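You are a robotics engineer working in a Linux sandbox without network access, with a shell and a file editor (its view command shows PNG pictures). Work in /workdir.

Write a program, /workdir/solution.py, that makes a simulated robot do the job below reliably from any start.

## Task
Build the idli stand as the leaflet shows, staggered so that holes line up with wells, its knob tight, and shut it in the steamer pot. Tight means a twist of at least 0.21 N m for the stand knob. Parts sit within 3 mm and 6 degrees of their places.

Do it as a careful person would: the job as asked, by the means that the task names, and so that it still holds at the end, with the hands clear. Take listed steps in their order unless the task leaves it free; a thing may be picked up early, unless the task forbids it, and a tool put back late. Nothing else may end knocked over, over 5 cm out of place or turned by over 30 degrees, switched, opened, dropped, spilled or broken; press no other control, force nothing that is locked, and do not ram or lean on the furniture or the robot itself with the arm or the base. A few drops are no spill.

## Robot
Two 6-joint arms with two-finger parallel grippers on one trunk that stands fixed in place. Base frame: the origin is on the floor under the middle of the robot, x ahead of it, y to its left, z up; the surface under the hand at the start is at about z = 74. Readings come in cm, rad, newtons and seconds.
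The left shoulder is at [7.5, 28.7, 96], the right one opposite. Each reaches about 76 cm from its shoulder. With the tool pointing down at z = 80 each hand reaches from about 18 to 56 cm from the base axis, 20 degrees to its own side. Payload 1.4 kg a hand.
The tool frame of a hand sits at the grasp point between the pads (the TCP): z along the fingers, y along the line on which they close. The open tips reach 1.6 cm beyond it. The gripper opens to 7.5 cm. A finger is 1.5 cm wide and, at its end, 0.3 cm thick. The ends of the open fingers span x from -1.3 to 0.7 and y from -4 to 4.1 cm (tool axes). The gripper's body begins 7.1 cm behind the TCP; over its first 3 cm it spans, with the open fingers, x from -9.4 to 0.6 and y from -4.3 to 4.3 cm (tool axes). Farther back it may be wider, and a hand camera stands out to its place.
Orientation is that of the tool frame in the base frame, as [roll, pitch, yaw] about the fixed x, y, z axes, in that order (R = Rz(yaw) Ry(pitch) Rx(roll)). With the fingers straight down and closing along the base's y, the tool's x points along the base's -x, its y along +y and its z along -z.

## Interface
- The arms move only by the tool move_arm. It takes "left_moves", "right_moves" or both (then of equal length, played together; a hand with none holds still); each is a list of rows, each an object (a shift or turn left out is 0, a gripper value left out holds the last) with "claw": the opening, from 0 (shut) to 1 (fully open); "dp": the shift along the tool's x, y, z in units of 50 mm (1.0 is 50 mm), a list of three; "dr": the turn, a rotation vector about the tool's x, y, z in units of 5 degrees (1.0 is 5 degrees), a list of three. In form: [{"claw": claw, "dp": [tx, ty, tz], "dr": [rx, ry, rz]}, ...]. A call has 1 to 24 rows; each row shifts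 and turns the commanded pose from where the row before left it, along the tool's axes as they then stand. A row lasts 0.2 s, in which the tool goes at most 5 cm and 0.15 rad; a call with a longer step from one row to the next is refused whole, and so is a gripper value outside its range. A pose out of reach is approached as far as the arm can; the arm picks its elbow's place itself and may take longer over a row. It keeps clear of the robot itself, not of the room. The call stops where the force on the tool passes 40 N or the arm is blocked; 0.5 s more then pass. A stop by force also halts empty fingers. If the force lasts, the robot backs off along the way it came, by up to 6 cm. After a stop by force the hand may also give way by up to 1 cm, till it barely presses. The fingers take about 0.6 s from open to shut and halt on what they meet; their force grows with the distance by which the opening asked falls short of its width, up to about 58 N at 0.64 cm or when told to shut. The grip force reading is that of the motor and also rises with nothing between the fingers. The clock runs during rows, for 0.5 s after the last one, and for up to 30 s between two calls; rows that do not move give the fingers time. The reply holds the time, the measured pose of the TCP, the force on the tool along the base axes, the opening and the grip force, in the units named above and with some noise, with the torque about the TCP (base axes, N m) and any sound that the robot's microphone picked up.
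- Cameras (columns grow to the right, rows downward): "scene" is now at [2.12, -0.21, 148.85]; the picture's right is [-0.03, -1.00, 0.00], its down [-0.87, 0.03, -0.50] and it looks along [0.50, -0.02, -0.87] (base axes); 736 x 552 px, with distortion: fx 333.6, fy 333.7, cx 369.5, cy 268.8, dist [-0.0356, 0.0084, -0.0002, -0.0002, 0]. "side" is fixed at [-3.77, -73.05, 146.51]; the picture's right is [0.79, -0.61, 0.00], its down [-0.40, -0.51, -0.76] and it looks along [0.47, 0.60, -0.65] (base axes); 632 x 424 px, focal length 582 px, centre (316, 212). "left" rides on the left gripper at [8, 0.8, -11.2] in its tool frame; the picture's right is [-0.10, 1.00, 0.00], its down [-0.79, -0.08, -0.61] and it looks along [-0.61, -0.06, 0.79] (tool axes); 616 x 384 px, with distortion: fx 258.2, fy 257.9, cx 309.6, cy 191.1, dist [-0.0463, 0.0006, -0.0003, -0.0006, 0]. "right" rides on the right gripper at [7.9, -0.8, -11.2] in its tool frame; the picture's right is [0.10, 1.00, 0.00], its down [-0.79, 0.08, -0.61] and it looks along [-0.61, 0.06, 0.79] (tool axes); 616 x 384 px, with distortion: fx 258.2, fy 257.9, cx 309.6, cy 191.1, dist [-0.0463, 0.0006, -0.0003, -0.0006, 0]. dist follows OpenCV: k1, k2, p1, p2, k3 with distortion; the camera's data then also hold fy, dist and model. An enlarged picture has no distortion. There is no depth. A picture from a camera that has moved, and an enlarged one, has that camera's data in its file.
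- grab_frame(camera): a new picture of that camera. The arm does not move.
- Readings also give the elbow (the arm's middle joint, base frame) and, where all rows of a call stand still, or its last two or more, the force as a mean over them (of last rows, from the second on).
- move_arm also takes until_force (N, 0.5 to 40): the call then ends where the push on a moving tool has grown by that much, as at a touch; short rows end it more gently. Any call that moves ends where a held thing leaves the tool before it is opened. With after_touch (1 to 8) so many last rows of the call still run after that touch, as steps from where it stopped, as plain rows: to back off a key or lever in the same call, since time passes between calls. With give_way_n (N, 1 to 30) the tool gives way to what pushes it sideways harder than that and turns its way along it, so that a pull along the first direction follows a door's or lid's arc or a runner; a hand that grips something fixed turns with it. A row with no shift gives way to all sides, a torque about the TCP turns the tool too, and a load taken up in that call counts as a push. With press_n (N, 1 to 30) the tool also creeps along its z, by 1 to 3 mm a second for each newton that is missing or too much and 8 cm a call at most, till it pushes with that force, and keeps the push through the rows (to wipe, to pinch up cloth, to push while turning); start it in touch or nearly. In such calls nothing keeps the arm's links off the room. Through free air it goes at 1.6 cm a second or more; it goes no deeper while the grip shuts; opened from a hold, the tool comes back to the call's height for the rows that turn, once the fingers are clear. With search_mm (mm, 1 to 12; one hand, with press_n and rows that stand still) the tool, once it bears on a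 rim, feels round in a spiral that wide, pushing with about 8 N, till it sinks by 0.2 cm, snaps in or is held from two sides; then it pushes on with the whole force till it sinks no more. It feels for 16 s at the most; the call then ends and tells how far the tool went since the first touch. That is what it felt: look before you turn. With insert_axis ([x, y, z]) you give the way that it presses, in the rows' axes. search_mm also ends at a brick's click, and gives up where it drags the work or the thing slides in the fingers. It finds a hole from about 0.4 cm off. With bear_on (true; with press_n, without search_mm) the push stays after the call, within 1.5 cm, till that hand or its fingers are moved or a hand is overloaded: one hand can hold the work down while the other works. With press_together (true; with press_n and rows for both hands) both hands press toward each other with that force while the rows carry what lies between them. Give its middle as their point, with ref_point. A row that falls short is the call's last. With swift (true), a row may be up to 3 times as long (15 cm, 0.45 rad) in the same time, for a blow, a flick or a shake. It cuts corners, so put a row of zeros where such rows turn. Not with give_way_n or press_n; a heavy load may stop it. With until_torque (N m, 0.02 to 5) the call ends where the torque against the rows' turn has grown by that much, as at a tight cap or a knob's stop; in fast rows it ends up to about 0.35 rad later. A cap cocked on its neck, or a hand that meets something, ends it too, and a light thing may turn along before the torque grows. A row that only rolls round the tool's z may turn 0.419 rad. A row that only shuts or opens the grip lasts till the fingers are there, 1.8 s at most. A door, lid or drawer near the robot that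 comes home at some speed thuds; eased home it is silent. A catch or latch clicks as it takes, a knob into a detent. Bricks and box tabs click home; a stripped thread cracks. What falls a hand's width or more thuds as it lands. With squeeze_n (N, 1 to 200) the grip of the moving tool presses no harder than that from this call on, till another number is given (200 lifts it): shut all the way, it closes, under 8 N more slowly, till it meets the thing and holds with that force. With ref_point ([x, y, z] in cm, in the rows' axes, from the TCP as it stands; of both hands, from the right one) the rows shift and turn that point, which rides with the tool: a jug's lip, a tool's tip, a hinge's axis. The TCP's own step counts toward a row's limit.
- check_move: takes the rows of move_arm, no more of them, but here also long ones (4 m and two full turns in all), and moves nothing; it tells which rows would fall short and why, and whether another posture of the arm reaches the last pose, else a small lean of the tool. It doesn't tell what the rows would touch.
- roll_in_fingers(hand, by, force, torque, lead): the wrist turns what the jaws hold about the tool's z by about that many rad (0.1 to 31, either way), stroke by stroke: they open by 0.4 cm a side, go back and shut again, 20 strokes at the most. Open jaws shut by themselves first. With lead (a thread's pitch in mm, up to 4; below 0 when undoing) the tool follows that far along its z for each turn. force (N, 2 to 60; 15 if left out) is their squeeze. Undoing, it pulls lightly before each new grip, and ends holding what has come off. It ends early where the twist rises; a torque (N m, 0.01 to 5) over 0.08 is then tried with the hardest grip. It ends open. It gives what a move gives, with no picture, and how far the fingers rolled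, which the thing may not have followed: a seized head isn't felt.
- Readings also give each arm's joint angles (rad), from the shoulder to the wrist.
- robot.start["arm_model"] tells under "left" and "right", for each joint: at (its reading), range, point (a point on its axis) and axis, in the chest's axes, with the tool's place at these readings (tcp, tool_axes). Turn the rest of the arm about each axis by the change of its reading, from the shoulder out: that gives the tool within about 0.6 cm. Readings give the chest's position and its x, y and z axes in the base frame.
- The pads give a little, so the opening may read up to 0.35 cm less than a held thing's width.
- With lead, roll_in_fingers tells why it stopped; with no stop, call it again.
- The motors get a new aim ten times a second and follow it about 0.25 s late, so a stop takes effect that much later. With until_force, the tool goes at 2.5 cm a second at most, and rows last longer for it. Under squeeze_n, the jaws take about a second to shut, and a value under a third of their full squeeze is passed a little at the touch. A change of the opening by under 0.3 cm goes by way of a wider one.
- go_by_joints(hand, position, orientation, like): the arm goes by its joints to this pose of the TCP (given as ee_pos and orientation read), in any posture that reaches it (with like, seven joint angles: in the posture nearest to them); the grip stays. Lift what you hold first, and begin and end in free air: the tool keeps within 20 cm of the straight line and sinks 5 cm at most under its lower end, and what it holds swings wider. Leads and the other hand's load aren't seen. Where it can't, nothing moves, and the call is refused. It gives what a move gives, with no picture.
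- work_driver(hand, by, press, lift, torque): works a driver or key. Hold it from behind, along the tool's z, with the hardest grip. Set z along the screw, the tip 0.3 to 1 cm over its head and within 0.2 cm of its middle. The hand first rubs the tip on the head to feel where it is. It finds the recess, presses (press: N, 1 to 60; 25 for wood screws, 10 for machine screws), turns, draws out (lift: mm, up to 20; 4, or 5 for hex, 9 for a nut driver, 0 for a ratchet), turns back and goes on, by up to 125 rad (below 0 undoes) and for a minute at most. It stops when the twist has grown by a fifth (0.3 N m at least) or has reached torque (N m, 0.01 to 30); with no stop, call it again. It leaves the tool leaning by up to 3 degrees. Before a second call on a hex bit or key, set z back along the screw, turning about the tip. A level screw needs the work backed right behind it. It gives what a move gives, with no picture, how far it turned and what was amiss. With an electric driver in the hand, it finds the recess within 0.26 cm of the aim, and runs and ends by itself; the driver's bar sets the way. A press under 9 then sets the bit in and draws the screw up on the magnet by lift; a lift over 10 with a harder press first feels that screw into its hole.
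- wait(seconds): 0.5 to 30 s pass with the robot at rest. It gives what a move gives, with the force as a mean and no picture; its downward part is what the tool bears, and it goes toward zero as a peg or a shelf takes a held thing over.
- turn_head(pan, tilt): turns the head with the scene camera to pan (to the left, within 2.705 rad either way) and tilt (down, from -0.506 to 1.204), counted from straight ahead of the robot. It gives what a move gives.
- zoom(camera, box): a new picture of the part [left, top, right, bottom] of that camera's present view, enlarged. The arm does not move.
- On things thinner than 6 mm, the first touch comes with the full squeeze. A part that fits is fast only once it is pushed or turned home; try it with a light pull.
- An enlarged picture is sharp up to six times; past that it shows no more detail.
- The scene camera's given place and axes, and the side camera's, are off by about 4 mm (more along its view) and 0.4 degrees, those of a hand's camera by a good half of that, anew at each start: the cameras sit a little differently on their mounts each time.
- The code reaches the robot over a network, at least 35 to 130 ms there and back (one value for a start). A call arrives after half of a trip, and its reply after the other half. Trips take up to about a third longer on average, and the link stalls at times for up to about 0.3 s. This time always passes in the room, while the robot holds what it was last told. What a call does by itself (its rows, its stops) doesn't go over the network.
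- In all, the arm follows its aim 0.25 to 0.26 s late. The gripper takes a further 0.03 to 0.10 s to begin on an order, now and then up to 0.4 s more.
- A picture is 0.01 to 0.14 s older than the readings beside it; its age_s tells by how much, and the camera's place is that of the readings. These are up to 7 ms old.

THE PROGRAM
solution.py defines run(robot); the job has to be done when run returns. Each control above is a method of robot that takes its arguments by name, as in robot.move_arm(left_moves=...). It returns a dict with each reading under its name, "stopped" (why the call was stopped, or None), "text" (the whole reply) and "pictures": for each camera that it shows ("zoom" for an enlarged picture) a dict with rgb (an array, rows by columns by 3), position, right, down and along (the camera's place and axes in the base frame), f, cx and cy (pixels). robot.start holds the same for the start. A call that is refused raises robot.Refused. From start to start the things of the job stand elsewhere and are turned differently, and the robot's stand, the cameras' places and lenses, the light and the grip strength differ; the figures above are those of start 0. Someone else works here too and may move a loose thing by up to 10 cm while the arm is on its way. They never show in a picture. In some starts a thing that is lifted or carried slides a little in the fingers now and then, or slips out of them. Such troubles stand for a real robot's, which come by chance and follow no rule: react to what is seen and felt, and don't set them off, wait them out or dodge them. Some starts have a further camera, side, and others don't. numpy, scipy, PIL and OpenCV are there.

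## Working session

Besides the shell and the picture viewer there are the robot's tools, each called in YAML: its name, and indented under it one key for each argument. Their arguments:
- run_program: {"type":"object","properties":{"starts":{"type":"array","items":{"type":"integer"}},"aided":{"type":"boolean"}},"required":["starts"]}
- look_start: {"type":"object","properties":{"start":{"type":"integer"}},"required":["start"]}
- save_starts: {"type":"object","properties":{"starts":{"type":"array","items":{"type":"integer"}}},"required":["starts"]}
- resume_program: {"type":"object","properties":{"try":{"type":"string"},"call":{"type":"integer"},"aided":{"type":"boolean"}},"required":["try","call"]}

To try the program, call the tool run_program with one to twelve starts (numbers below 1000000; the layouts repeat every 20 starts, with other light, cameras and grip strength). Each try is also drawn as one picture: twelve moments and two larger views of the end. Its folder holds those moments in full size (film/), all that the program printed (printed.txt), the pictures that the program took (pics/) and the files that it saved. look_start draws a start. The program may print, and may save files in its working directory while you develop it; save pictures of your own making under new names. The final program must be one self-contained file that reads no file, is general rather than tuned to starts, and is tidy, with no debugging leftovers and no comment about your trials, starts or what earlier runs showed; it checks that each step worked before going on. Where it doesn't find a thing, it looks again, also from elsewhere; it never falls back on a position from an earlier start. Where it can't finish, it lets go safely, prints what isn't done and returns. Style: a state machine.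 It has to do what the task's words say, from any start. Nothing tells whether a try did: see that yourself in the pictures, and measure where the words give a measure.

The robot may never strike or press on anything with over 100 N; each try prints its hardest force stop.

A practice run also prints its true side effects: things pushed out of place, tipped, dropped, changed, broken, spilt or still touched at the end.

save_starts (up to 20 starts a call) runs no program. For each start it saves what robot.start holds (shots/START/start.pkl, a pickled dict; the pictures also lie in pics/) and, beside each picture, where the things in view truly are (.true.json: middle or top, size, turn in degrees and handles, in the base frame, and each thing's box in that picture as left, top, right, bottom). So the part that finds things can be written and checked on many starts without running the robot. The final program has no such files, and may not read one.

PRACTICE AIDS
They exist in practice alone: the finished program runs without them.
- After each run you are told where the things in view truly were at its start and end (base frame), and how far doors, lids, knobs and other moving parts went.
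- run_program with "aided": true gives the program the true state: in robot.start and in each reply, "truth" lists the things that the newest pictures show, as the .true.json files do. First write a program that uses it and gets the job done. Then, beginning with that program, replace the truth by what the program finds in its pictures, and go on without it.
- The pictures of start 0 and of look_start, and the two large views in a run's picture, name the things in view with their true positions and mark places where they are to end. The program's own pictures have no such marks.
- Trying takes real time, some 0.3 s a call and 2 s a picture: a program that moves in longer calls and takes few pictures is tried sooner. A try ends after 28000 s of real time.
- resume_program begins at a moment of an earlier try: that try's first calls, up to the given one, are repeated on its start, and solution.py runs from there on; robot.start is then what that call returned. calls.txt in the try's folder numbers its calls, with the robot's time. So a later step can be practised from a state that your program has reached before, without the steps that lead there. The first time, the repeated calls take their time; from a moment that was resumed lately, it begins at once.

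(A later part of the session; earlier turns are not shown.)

```bash
cd /workdir; cat src/e_plan.py; cat src/c_things.py
```

```text
# ---------------------------------------------------------------- planning

PLATFORM_FRONT, PLATFORM_TOP = 16.5, 90.0
TILTS = np.array([-14, -4, 6, 16, 25, 33, 40, 47, 55, 63, 71]) * DEG
HEAVY_TILTS = np.array([6, 16, 25, 33, 40, 46, 49, 52, 53.5, 55, 58]) * DEG
LYING_TILTS = np.array([-32, -24, -14, 6, 20, 33, 40, 47]) * DEG
SWINGS = np.arange(-120, 121, 15) * DEG
HOVER = 3.0


def hand_balls(opening):
    """The hand as balls (x, y, z, radius) in the frame of the fingers' tip."""
    balls = []
    for depth in (0.2, 1.0, 2.0, 3.3, 5.0, 6.8, 8.7):
        radius = 0.15 + 0.11 * depth
        for x in np.linspace(-radius, radius - 1.0 - depth, 2 + int(depth / 2)):
            balls += [(x, side * (opening / 2 + radius), -depth, radius) for side in (-1, 1)]
    balls += [(x, y, -10.2, 1.7) for x in (-1.4, -3.8, -6.2, -8.6) for y in (-2.9, 0, 2.9)]
    balls += [(x, 0, -13.6, 1.3) for x in (-0.5, 1.5, 3.5, 5.5)]
    return np.array(balls + [(7.9, 0, -13.6, 2.2), (-5.1, 0, -14.5, 3.6), (-5.1, 0, -18.2, 4.5)])


def arm_balls(arm, pose, balls):
    """Middles and radii of the balls of a hand at a pose, with those of its wrist and forearm."""
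    _, elbow, pitch, _, _ = arm_frames(arm.base + arm.error[6:9], arm_joints(arm.base, pose @ Pose(-TIP)))
    middles = np.vstack([pose.apply(balls[:, :3]), np.linspace(pitch.p, elbow.p, 5)[:3]])
    return middles, np.r_[balls[:, 3], 5.5, 4.5, 4.5]


def share_in_sight(arm, pose, balls, marks, eye):
    """What share of some points an eye sees past the arm at a pose."""
    middles, radii = arm_balls(arm, pose, balls)
    rays = (eye - marks) / np.linalg.norm(eye - marks, axis=1, keepdims=True)
    misses = np.linalg.norm(np.cross(middles - marks[:, None], rays[:, None]), axis=2)
    return (misses > radii).all(1).mean()


def grasp_pose(point, azimuth, tilt):
    """The tip's pose that brings the pads round an upright axis, reaching down to a point on it."""
    back = 0.55 * (np.cos(tilt) - np.sin(tilt))
    return Pose(point - back * heading(azimuth) + max(-np.sin(tilt) - 0.1, 0) * UP, hand_axes(azimuth, tilt))


def rod_room(tilt):
    """How far an upright rod may stand up between the fingers before it meets the gripper's body."""
    return 7.8 / max(np.cos(tilt), 0.3) - 0.5


def stance(arm, pose):
    """A pose as reach, bearing and height from the arm's base, swing against that bearing and tilt."""
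    offset = pose.p - arm.base
    azimuth = bearing(pose.R[:, 1]) - np.pi / 2
    return np.array([flat(offset), bearing(offset), pose.p[2], wrap(azimuth - bearing(offset)),
                     np.arctan2(pose.R[:, 2] @ heading(azimuth), -pose.R[2, 2])])


def pose_at(arm, reach, direction, height, swing, tilt):
    return Pose(np.r_[(arm.base + reach * heading(direction))[:2], height], hand_axes(direction + swing, tilt))


class Room:
    """What stands in the way: upright cylinders (x, y, radius, top) and, behind them, a leaning wall."""

    def __init__(self, things, back):
        shoulders = [(6, y, 8.0, 101) for y in (-30, 30)]
        self.cylinders = np.array([part for thing in things for part in thing.cylinders()] + shoulders, float)
        self.back = back

    def gap(self, points, radii=0.0):
        """The least distance from the balls to anything."""
        out = flat(points[:, None, :2] - self.cylinders[:, :2]) - self.cylinders[:, 2]
        over = points[:, None, 2] - self.cylinders[:, 3]
        platform = np.column_stack([points[:, 0] - PLATFORM_FRONT, points[:, 2] - PLATFORM_TOP])
        out, over = np.c_[out, platform[:, 0]], np.c_[over, platform[:, 1]]
        gaps = np.where((out > 0) & (over > 0), np.hypot(out, over), np.maximum(out, over)).min(1)
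        wall = self.back + 0.3 * (points[:, 2] - TABLE) - points[:, 0]
        return (np.minimum(gaps, wall) - radii).min()

    def hides(self, point, eye):
        """Whether something broad stands between a point and an eye."""
        sight = np.linspace(point, point + (eye - point) * min(20 / (eye[2] - point[2]), 1), 50)[:, None]
        broad = self.cylinders[self.cylinders[:, 2] > 1.2]
        return ((flat(sight[..., :2] - broad[:, :2]) < broad[:, 2]) & (sight[..., 2] < broad[:, 3])).any()

    def clearance(self, arm, pose, balls, load=None):
        """The least gap of the arm at a pose and of its load, points in the tip's frame."""
        points, radii = arm_balls(arm, pose, balls)
        bulky = radii > 1.2
        floor = (points[bulky, 2] - radii[bulky]).min() - TABLE - 1.0
        gap = min(floor, self.gap(points, radii))
        return gap if load is None else min(gap, self.gap(pose.apply(load)))

    def cost(self, arm, poses, balls):
        """How awkward the worst of the poses is; infinite where one can't be taken."""
        margin = min(arm.margin(pose) for pose in poses)
        if margin < 0.06:
            return np.inf
        gap = min(self.clearance(arm, pose, balls) for pose in poses)
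        if gap < 0.15:
            return np.inf
        reach, _, _, swing, _ = stance(arm, poses[0])
        return (6 * max(0.35 - margin, 0) + 1.5 * max(1.6 - gap, 0) ** 2 + 0.25 * swing ** 2
                + 0.1 * max(reach - 54, 0))

    def route(self, arm, start, end, balls, load=None, speed=20.0):
        """Poses, one to a row, that lead clear of everything from one pose to another, or None."""
        first, last = stance(arm, start), stance(arm, end)
        needed = [min(self.clearance(arm, pose, balls, load) - 0.1, 2.0) for pose in (start, end)]
        usual = max(first[2], last[2], 93)
        heights = [usual] + sorted((94, 98, 103, 108, 112), key=lambda z: abs(z - usual - 2))
        level = load is not None and np.ptp(load, axis=0).max() > 4
        for easing, height in sorted(itertools.product((0, 1, 2, 4, 6), heights),
                                     key=lambda pair: (pair[0] > 2, heights.index(pair[1]))):
            corners = [first, first.copy(), last.copy(), last]
            for corner in corners[1:3]:
                corner[2] = height
                if not level:
                    corner[4] += np.clip(40 * DEG - corner[4], -12 * DEG * easing, 12 * DEG * easing)
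                corner[0] += np.clip(32 + 14 * corner[4] - corner[0], -4 * min(easing, 2), 4 * min(easing, 2))
            path = []
            for a, b in zip(corners, corners[1:]):
                count = int(np.ceil(np.linalg.norm((b - a) * [1, 40, 1, 15, 25]) / 1.5))
                path += [pose_at(arm, *(a + (b - a) * (k + 1) / count)) for k in range(count)]
            if all(arm.margin(pose) > 0.02 and self.clearance(arm, pose, balls, load) > min(
                    2.0, *(gap + 0.15 * flat(pose.p - tip.p) for gap, tip in zip(needed, (start, end))))
                   for pose in path[:-1]):
                return paced(path[:-1] + [end], start, speed)
        return None


def paced(path, start, speed):
    """Thins a path of small steps out to rows, starting and ending gently."""
    path = [start] + path
    steps = np.array([b.twist_from(a) for a, b in zip(path, path[1:])])
    lengths = np.maximum(np.linalg.norm(steps[:, :3], axis=1), 25 * np.linalg.norm(steps[:, 3:], axis=1))
    marks = np.r_[0, np.cumsum(lengths + 1e-6)]
    rows, done = [], 0.0
    while done < marks[-1]:
        done = min(done + min(0.2 * speed, 0.8 + 0.7 * done, 0.8 + 0.4 * (marks[-1] - done)), marks[-1])
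        k = min(np.searchsorted(marks, done) - 1, len(steps) - 1)
        rows.append(path[k].nudged(steps[k] * (done - marks[k]) / (marks[k + 1] - marks[k])))
    return rows


class Goal:
    """Where a carried thing may end: at the first of the points that the arm can serve.

    It comes straight down by rise, turned to one of the yaws. On a rod it is let go where the rod
    nears the gripper's body; then it may have to be given a twist. The head should see the marks.
    """

    def __init__(self, room, points, rise, yaws=None, rod_top=0.0, twist=0.0, marks=None, eye=None):
        self.room, self.points, self.rise, self.rod_top, self.twist = room, points, rise, rod_top, twist
        self.yaws, self.marks, self.eye = yaws, marks, eye

    @staticmethod
    def postures(kind):
        """How a thing may be put down, each with its awkwardness; a lying spacer is stood on an end if it can be."""
        yield 20.0 * (kind is LYING_SPACER), Pose(np.zeros(3))
        for lean in np.array([5, 12, 20]) * DEG if kind is LYING_SPACER else []:
            for way in (-1, 1):
                yield 3 * lean, Pose((np.cos(lean) + 0.8 * np.sin(lean) - 0.76) * UP, rot_y(way * (np.pi / 2 - lean)))

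    def best(self, arm, load):
        """How awkward the best way is, and the poses in which the thing comes over its place and is let go."""
        tip, balls = load.pose.inverse(), hand_balls(load.kind.opening)
        for point in self.points:
            drop = max(self.rod_top - rod_room(np.arccos(-tip.R[2, 2])) - point[2] - tip.p[2], 0)
            radial = bearing(point - arm.base) + np.pi / 2 - bearing(tip.R[:, 1])
            ways = []
            for yaw, (cost, posture) in itertools.product(radial + SWINGS if self.yaws is None else self.yaws,
                                                          self.postures(load.kind)):
                over, end = (Pose(point + height * UP, rot_z(yaw)) @ posture for height in (self.rise, drop))
                poses = [end, over] + [Pose(point, rot_z(yaw + self.twist))] * bool(self.twist)
                cost += self.room.cost(arm, [pose @ tip for pose in poses], balls)
                if cost < np.inf and self.marks is not None:
                    cost += 8 * (1 - share_in_sight(arm, over @ tip, balls, self.marks, self.eye)) ** 2
                ways.append((cost + 0.4 * drop + 2 * max(drop - 3, 0), over, end))
            way = min(ways, key=lambda way: way[0])
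            if way[0] < np.inf:
                return way
        return np.inf, None, None


def hovering(thing, grasp):
    """The pose from which the fingers come down on a thing."""
    return grasp.shifted(HOVER * thing.pose.R[:, 2])


def grasps(thing, arms, room, rod_top=0.0):
    """All ways to take a thing, as awkwardness, arm and pose; a rod through it may stand up to a height."""
    kind, balls = thing.kind, hand_balls(thing.kind.opening)
    upright = thing.pose @ Pose(np.zeros(3), rot_z(-thing.pose.yaw))
    for arm, tilt in itertools.product(arms, {BUILT_STAND: HEAVY_TILTS, LYING_SPACER: LYING_TILTS}.get(kind, TILTS)):
        if flat(thing.p - arm.base) > 75 or thing.p[2] + kind.grip + rod_room(tilt) < rod_top:
            continue
        strain = 15 * max(kind.weight * np.sin(tilt) - 4.8, 0)  # more bends the wrist as far as if it were blocked
        lengthwise = thing.pose.yaw + np.array([0, np.pi])
        for azimuth in lengthwise if kind is LYING_SPACER else bearing(thing.p - arm.base) + SWINGS:
            grasp = upright @ grasp_pose(kind.grip * UP, azimuth, tilt)
            cost = room.cost(arm, [grasp, hovering(thing, grasp)], balls)
            if cost < np.inf:
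                yield cost + strain, arm, grasp


class Stroke:
    """A clockwise turn of the knob: the hand grips at the azimuth first and swings by angle."""

    OPENING = KNOB.width + 2.2

    def __init__(self, arm, plate, tilt, first, angle):
        self.arm, self.plate, self.tilt, self.first, self.angle = arm, plate, tilt, first, angle

    def grasp(self, share=0.0):
        """The tip's pose when a share of the stroke is done."""
        point = self.plate.p + (HUB_HEIGHT + THREAD_LENGTH / 2 + KNOB.grip) * UP
        return grasp_pose(point, self.first - share * self.angle, self.tilt)

    @classmethod
    def best(cls, arms, scene):
        """The longest stroke that shows in the plate's wells when the stand turns along, or None."""
        plate, room, balls = scene.top_plate, scene.room(scene.stack), hand_balls(cls.OPENING)
        for angle, tilt, arm in itertools.product(np.array([180, 160, 150, 90, 75, 60, 45]) * DEG, TILTS[2:7],
                                                  sorted(arms, key=lambda arm: flat(plate.p - arm.base))):
            stroke = cls(arm, plate, tilt, bearing(plate.p - arm.base) + angle / 2, angle)
            poses = [stroke.grasp(share) for share in np.linspace(0, 1, 13)] + [stroke.grasp(0.5).shifted(HOVER * UP)]
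            if all(arm.margin(pose) > 0.14 and room.clearance(arm, pose, balls) > 1 for pose in poses):
                return stroke
        return None


def calibration_views(arm, scene):
    """Seven postures, as unlike as can be, from which a hand's camera sees the plates; with the point to look at."""
    middles, room, balls = np.array([plate.p for plate in scene.plates]), scene.room(), hand_balls(FULL_OPENING)
    views, postures = [], []
    for x, y, swing, tilt in itertools.product(range(24, 57, 8), range(-12, 45, 8), (-30, 0, 30), (0, 20, 40)):
        point = np.array([x, y, 95.0])
        pose = Pose(point, hand_axes(bearing(middles.mean(0) - point) + swing * DEG, tilt * DEG))
        local = (pose @ arm.eye).local(middles)
        across, down = local[:, :2].T / np.maximum(local[:, 2], 0.1)
        in_view = (np.abs(across) < 1) & (down > -0.65) & (down < -0.2)
        if (in_view.sum() >= 2 and flat(point - arm.base) > 26 and abs(stance(arm, pose)[3]) < 1.6
                and arm.margin(pose) > 0.3 and room.clearance(arm, pose, balls) > 4):
            views.append((pose, middles[in_view].mean(0)))
            postures.append(arm.joints_for(pose) * [2, 2, 1, 1, 2, 1])
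    if len(views) < 7:
        raise Trouble(f"the {arm.side} hand's camera can't be brought to see the plates")
    postures = np.array(postures)
    chosen = [np.argmin(np.linalg.norm(postures - postures.mean(0), axis=1))]
    while len(chosen) < 7:
        chosen.append(np.argmax(np.linalg.norm(postures[:, None] - postures[chosen], axis=2).min(1)))
    return [views[k] for k in sorted(chosen, key=lambda k: postures[k, 5])]


def lookouts(arm, room):
    """Poses from which a hand's camera looks down on its half of the table, as steeply as the arm can."""
    inward, balls = -np.sign(arm.base[1]), hand_balls(FULL_OPENING)
    for reach, direction in [(50, 45), (48, 20), (46, -25), (30, -20), (30, 10), (34, 45)]:
        poses = (pose_at(arm, reach, inward * direction * DEG, 98, 0, tilt) for tilt in TILTS)
        yield from itertools.islice((pose for pose in poses if room.cost(arm, [pose], balls) < 1), 1)


# ---------------------------------------------------------------- the things

ROD_TOP = 16.3
COLLAR_TOP = 1.6
SPACER_HEIGHT = 2.0
HUB_HEIGHT = 1.3
TIER = SPACER_HEIGHT + HUB_HEIGHT
TIERS = 4
KNOB_SEAT = COLLAR_TOP + TIERS * TIER
THREAD_LENGTH = 0.6  # from where the knob rests on the thread to its seat
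WELL_DEPTH = 1.0
PLATE_RADIUS = 7.65
POT_RIM = 15.5
POT_FLOOR = 0.4
LID_SEAT = 14.7
STAGGER, PLATE_PERIOD = 60 * DEG, 120 * DEG
WELLS = [4.35 * heading(angle * DEG) + 0.02 * UP for angle in (60, 180, 300)]
HOLES = np.array([radius * heading((angle + group) * DEG) + 0.1 * UP for group in (0, 120, 240)
                  for radius, angle in [(4.0, 0), (5.2, -8), (5.2, 8), (6.4, -14), (6.4, 0), (6.4, 14)]])


class Kind:
    """A round part; heights count from its foot, a plate's from the foot of its hub.

    body lists (radius, top) of upright cylinders that enclose it and hull (radius, height) of the
    rings that lead when it is carried. outline is what the head sees of it and handle what a hand's
    camera sees. The fingers' tips take it at the height grip, where it is width thick; they open
    wider by slack.
    """

    def __init__(self, name, body, hull=(), outline=None, handle=None, grip=0.0, width=0.0, squeeze=0.0, weight=0.0,
                 slack=1.5):
        self.name, self.body, self.outline, self.handle = name, body, outline, handle or outline
        self.grip, self.width, self.squeeze, self.weight = grip, width, squeeze, weight
        self.hull = np.vstack([np.zeros((0, 3))] + [ring(r, z, 20 if r > 2 else 4) for r, z in hull])
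        self.radius = max(radius for radius, _ in body)
        self.opening, self.small = width + slack, self.radius < 2


ROD_END = [(0.197, 16.3, 0, 0, 180), (0.197, 16.3, 0, 90, 180)]
ROD = Outline(0.025, ROD_END + [(0.287, 14.7, 0, 0, 70), (0.287, 14.7, 0, 5, 65)], [(0.29, 14.0, 16.1)])
ROD_IN_HUB = Outline(0.03, ROD_END + [(0.88, KNOB_SEAT, 0, 0, 150)], [(0.29, 15.0, 16.1), (0.9, 13.8, 14.7)])
THREADED_SPACER = Outline(0.04, [(0.765, 1.97, 0, 0, 150)], [(0.792, 0.3, 1.9)])
BARE_SEAT = Outline(0.04, [(0.377, 0, 0, 0, 100)], [(0.293, 0.2, 1.9)])
SPACER = Kind(
    "spacer", [(0.8, SPACER_HEIGHT)], [(0.8, 0)],
    Outline(0.06, [(0.762, 1.97, 0, 0, 180), (0.395, 1.97, 0, 0, 180)]),
    Outline(0.04, [(0.783, 1.97, 0, 0, 180), (0.377, 1.97, 0, 0, 180), (0.795, 0, 0, 0, 80)], [(0.792, 0.1, 1.9)]),
    grip=1.1, width=1.6, squeeze=30, weight=0.2)
LYING_SPACER = Kind(  # its heights count from its middle
    "lying spacer", [(1.25, 0.8)], [(1.2, -0.76)],
    LyingOutline(0.06, 0.78, 1.98, yawed(range(-90, 90, 10))), LyingOutline(0.05, 0.78, 1.98, yawed([-8, 0, 8])),
    grip=-0.6, width=1.6, squeeze=30, weight=0.2, slack=2.2)
PLATE = Kind(
    "plate", [(PLATE_RADIUS, 0.3), (0.9, HUB_HEIGHT)], [(PLATE_RADIUS, -0.2), (6.0, -WELL_DEPTH)],
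    Outline(0.08, discs=[(well, 2.635) for well in WELLS], turns=yawed(range(-60, 60, 3))),
    grip=0.4, width=1.8, squeeze=50, weight=1.3)
KNOB = Kind(
    "knob", [(1.5, 3.3)], [(1.0, 0)],
    Outline(0.1, [(1.315, 2.962, 0.16, 90, 180), (1.478, 1.874, 0, 0, 80)], [(1.51, 1.95, 2.85)]),
    Outline(0.06, [(1.315, 2.962, 0.16, 90, 180), (1.478, 1.874, 0, 0, 80), (0.874, 0, 0, 0, 80)],
            [(1.51, 1.95, 2.85), (0.851, 0.1, 1.0)]),
    grip=1.7, width=3.0, squeeze=40, weight=0.2)
LID = Kind(
    "lid", [(9.1, 1.6), (7.5, 3.2), (5.0, 4.7), (1.7, 8.0)], [(9.1, 0)],
    Outline(0.1, [(8.99, 0.885, 0.123, 0, 130), (8.99, 0.885, -0.123, 0, 110), (1.22, 7.22, 0.35, 80, 180)]),
    Outline(0.04, [(1.228, 7.185, 0.35, 90, 180), (1.354, 6.27, 0.2, 0, 90)], [(1.56, 6.5, 7.1)]),
    grip=6.0, width=3.2, squeeze=50, weight=2.2)
POT = Kind(
    "pot", [(9.1, POT_RIM)], outline=Outline(0.1, [(8.895, 15.44, 0.174, 0, 180), (8.895, 15.44, -0.174, 0, 180)]))
POT_HANDLE = Kind("pot handle", [(2.4, 13.5)])
STAND = Kind(
    "stand", [(5.6, 0.6), (1.0, COLLAR_TOP), (0.8, ROD_TOP)], [(5.6, 0), (PLATE_RADIUS, 2.6)],
    Outline(0.08, [(5.41, 0.33, 0, 0, 180), (0.82, 1.66, 0, 0, 130)], [(0.29, 4, 16)]), ROD,
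    grip=ROD_TOP - 1.2, width=0.6, squeeze=58, weight=1.0)
BUILT_STAND = Kind(  # its heights count from the foot of its knob
    "built stand", [(PLATE_RADIUS, -1.0), (1.5, 3.3)], [(5.6, -KNOB_SEAT), (PLATE_RADIUS, -12.0), (PLATE_RADIUS, -6.0)],
    KNOB.handle, grip=1.9, width=3.0, squeeze=58, weight=6.3)


class Thing:
    def __init__(self, kind, pose):
        self.kind, self.pose = kind, pose

    @property
    def p(self):
        return self.pose.p

    def cylinders(self):
        return [(*self.pose.apply(top * UP)[:2], radius, self.pose.apply(top * UP)[2] + radius * np.sin(self.pose.lean))
                for radius, top in self.kind.body]


def plate_height(tier):
    """Of a plate's hub over the stand's foot; the lowest plate is tier 1."""
    return COLLAR_TOP + tier * TIER - HUB_HEIGHT


def deviations(level, height, lean, yaw=1e-3):
    return np.array([level, level, height, lean, lean, yaw])
```

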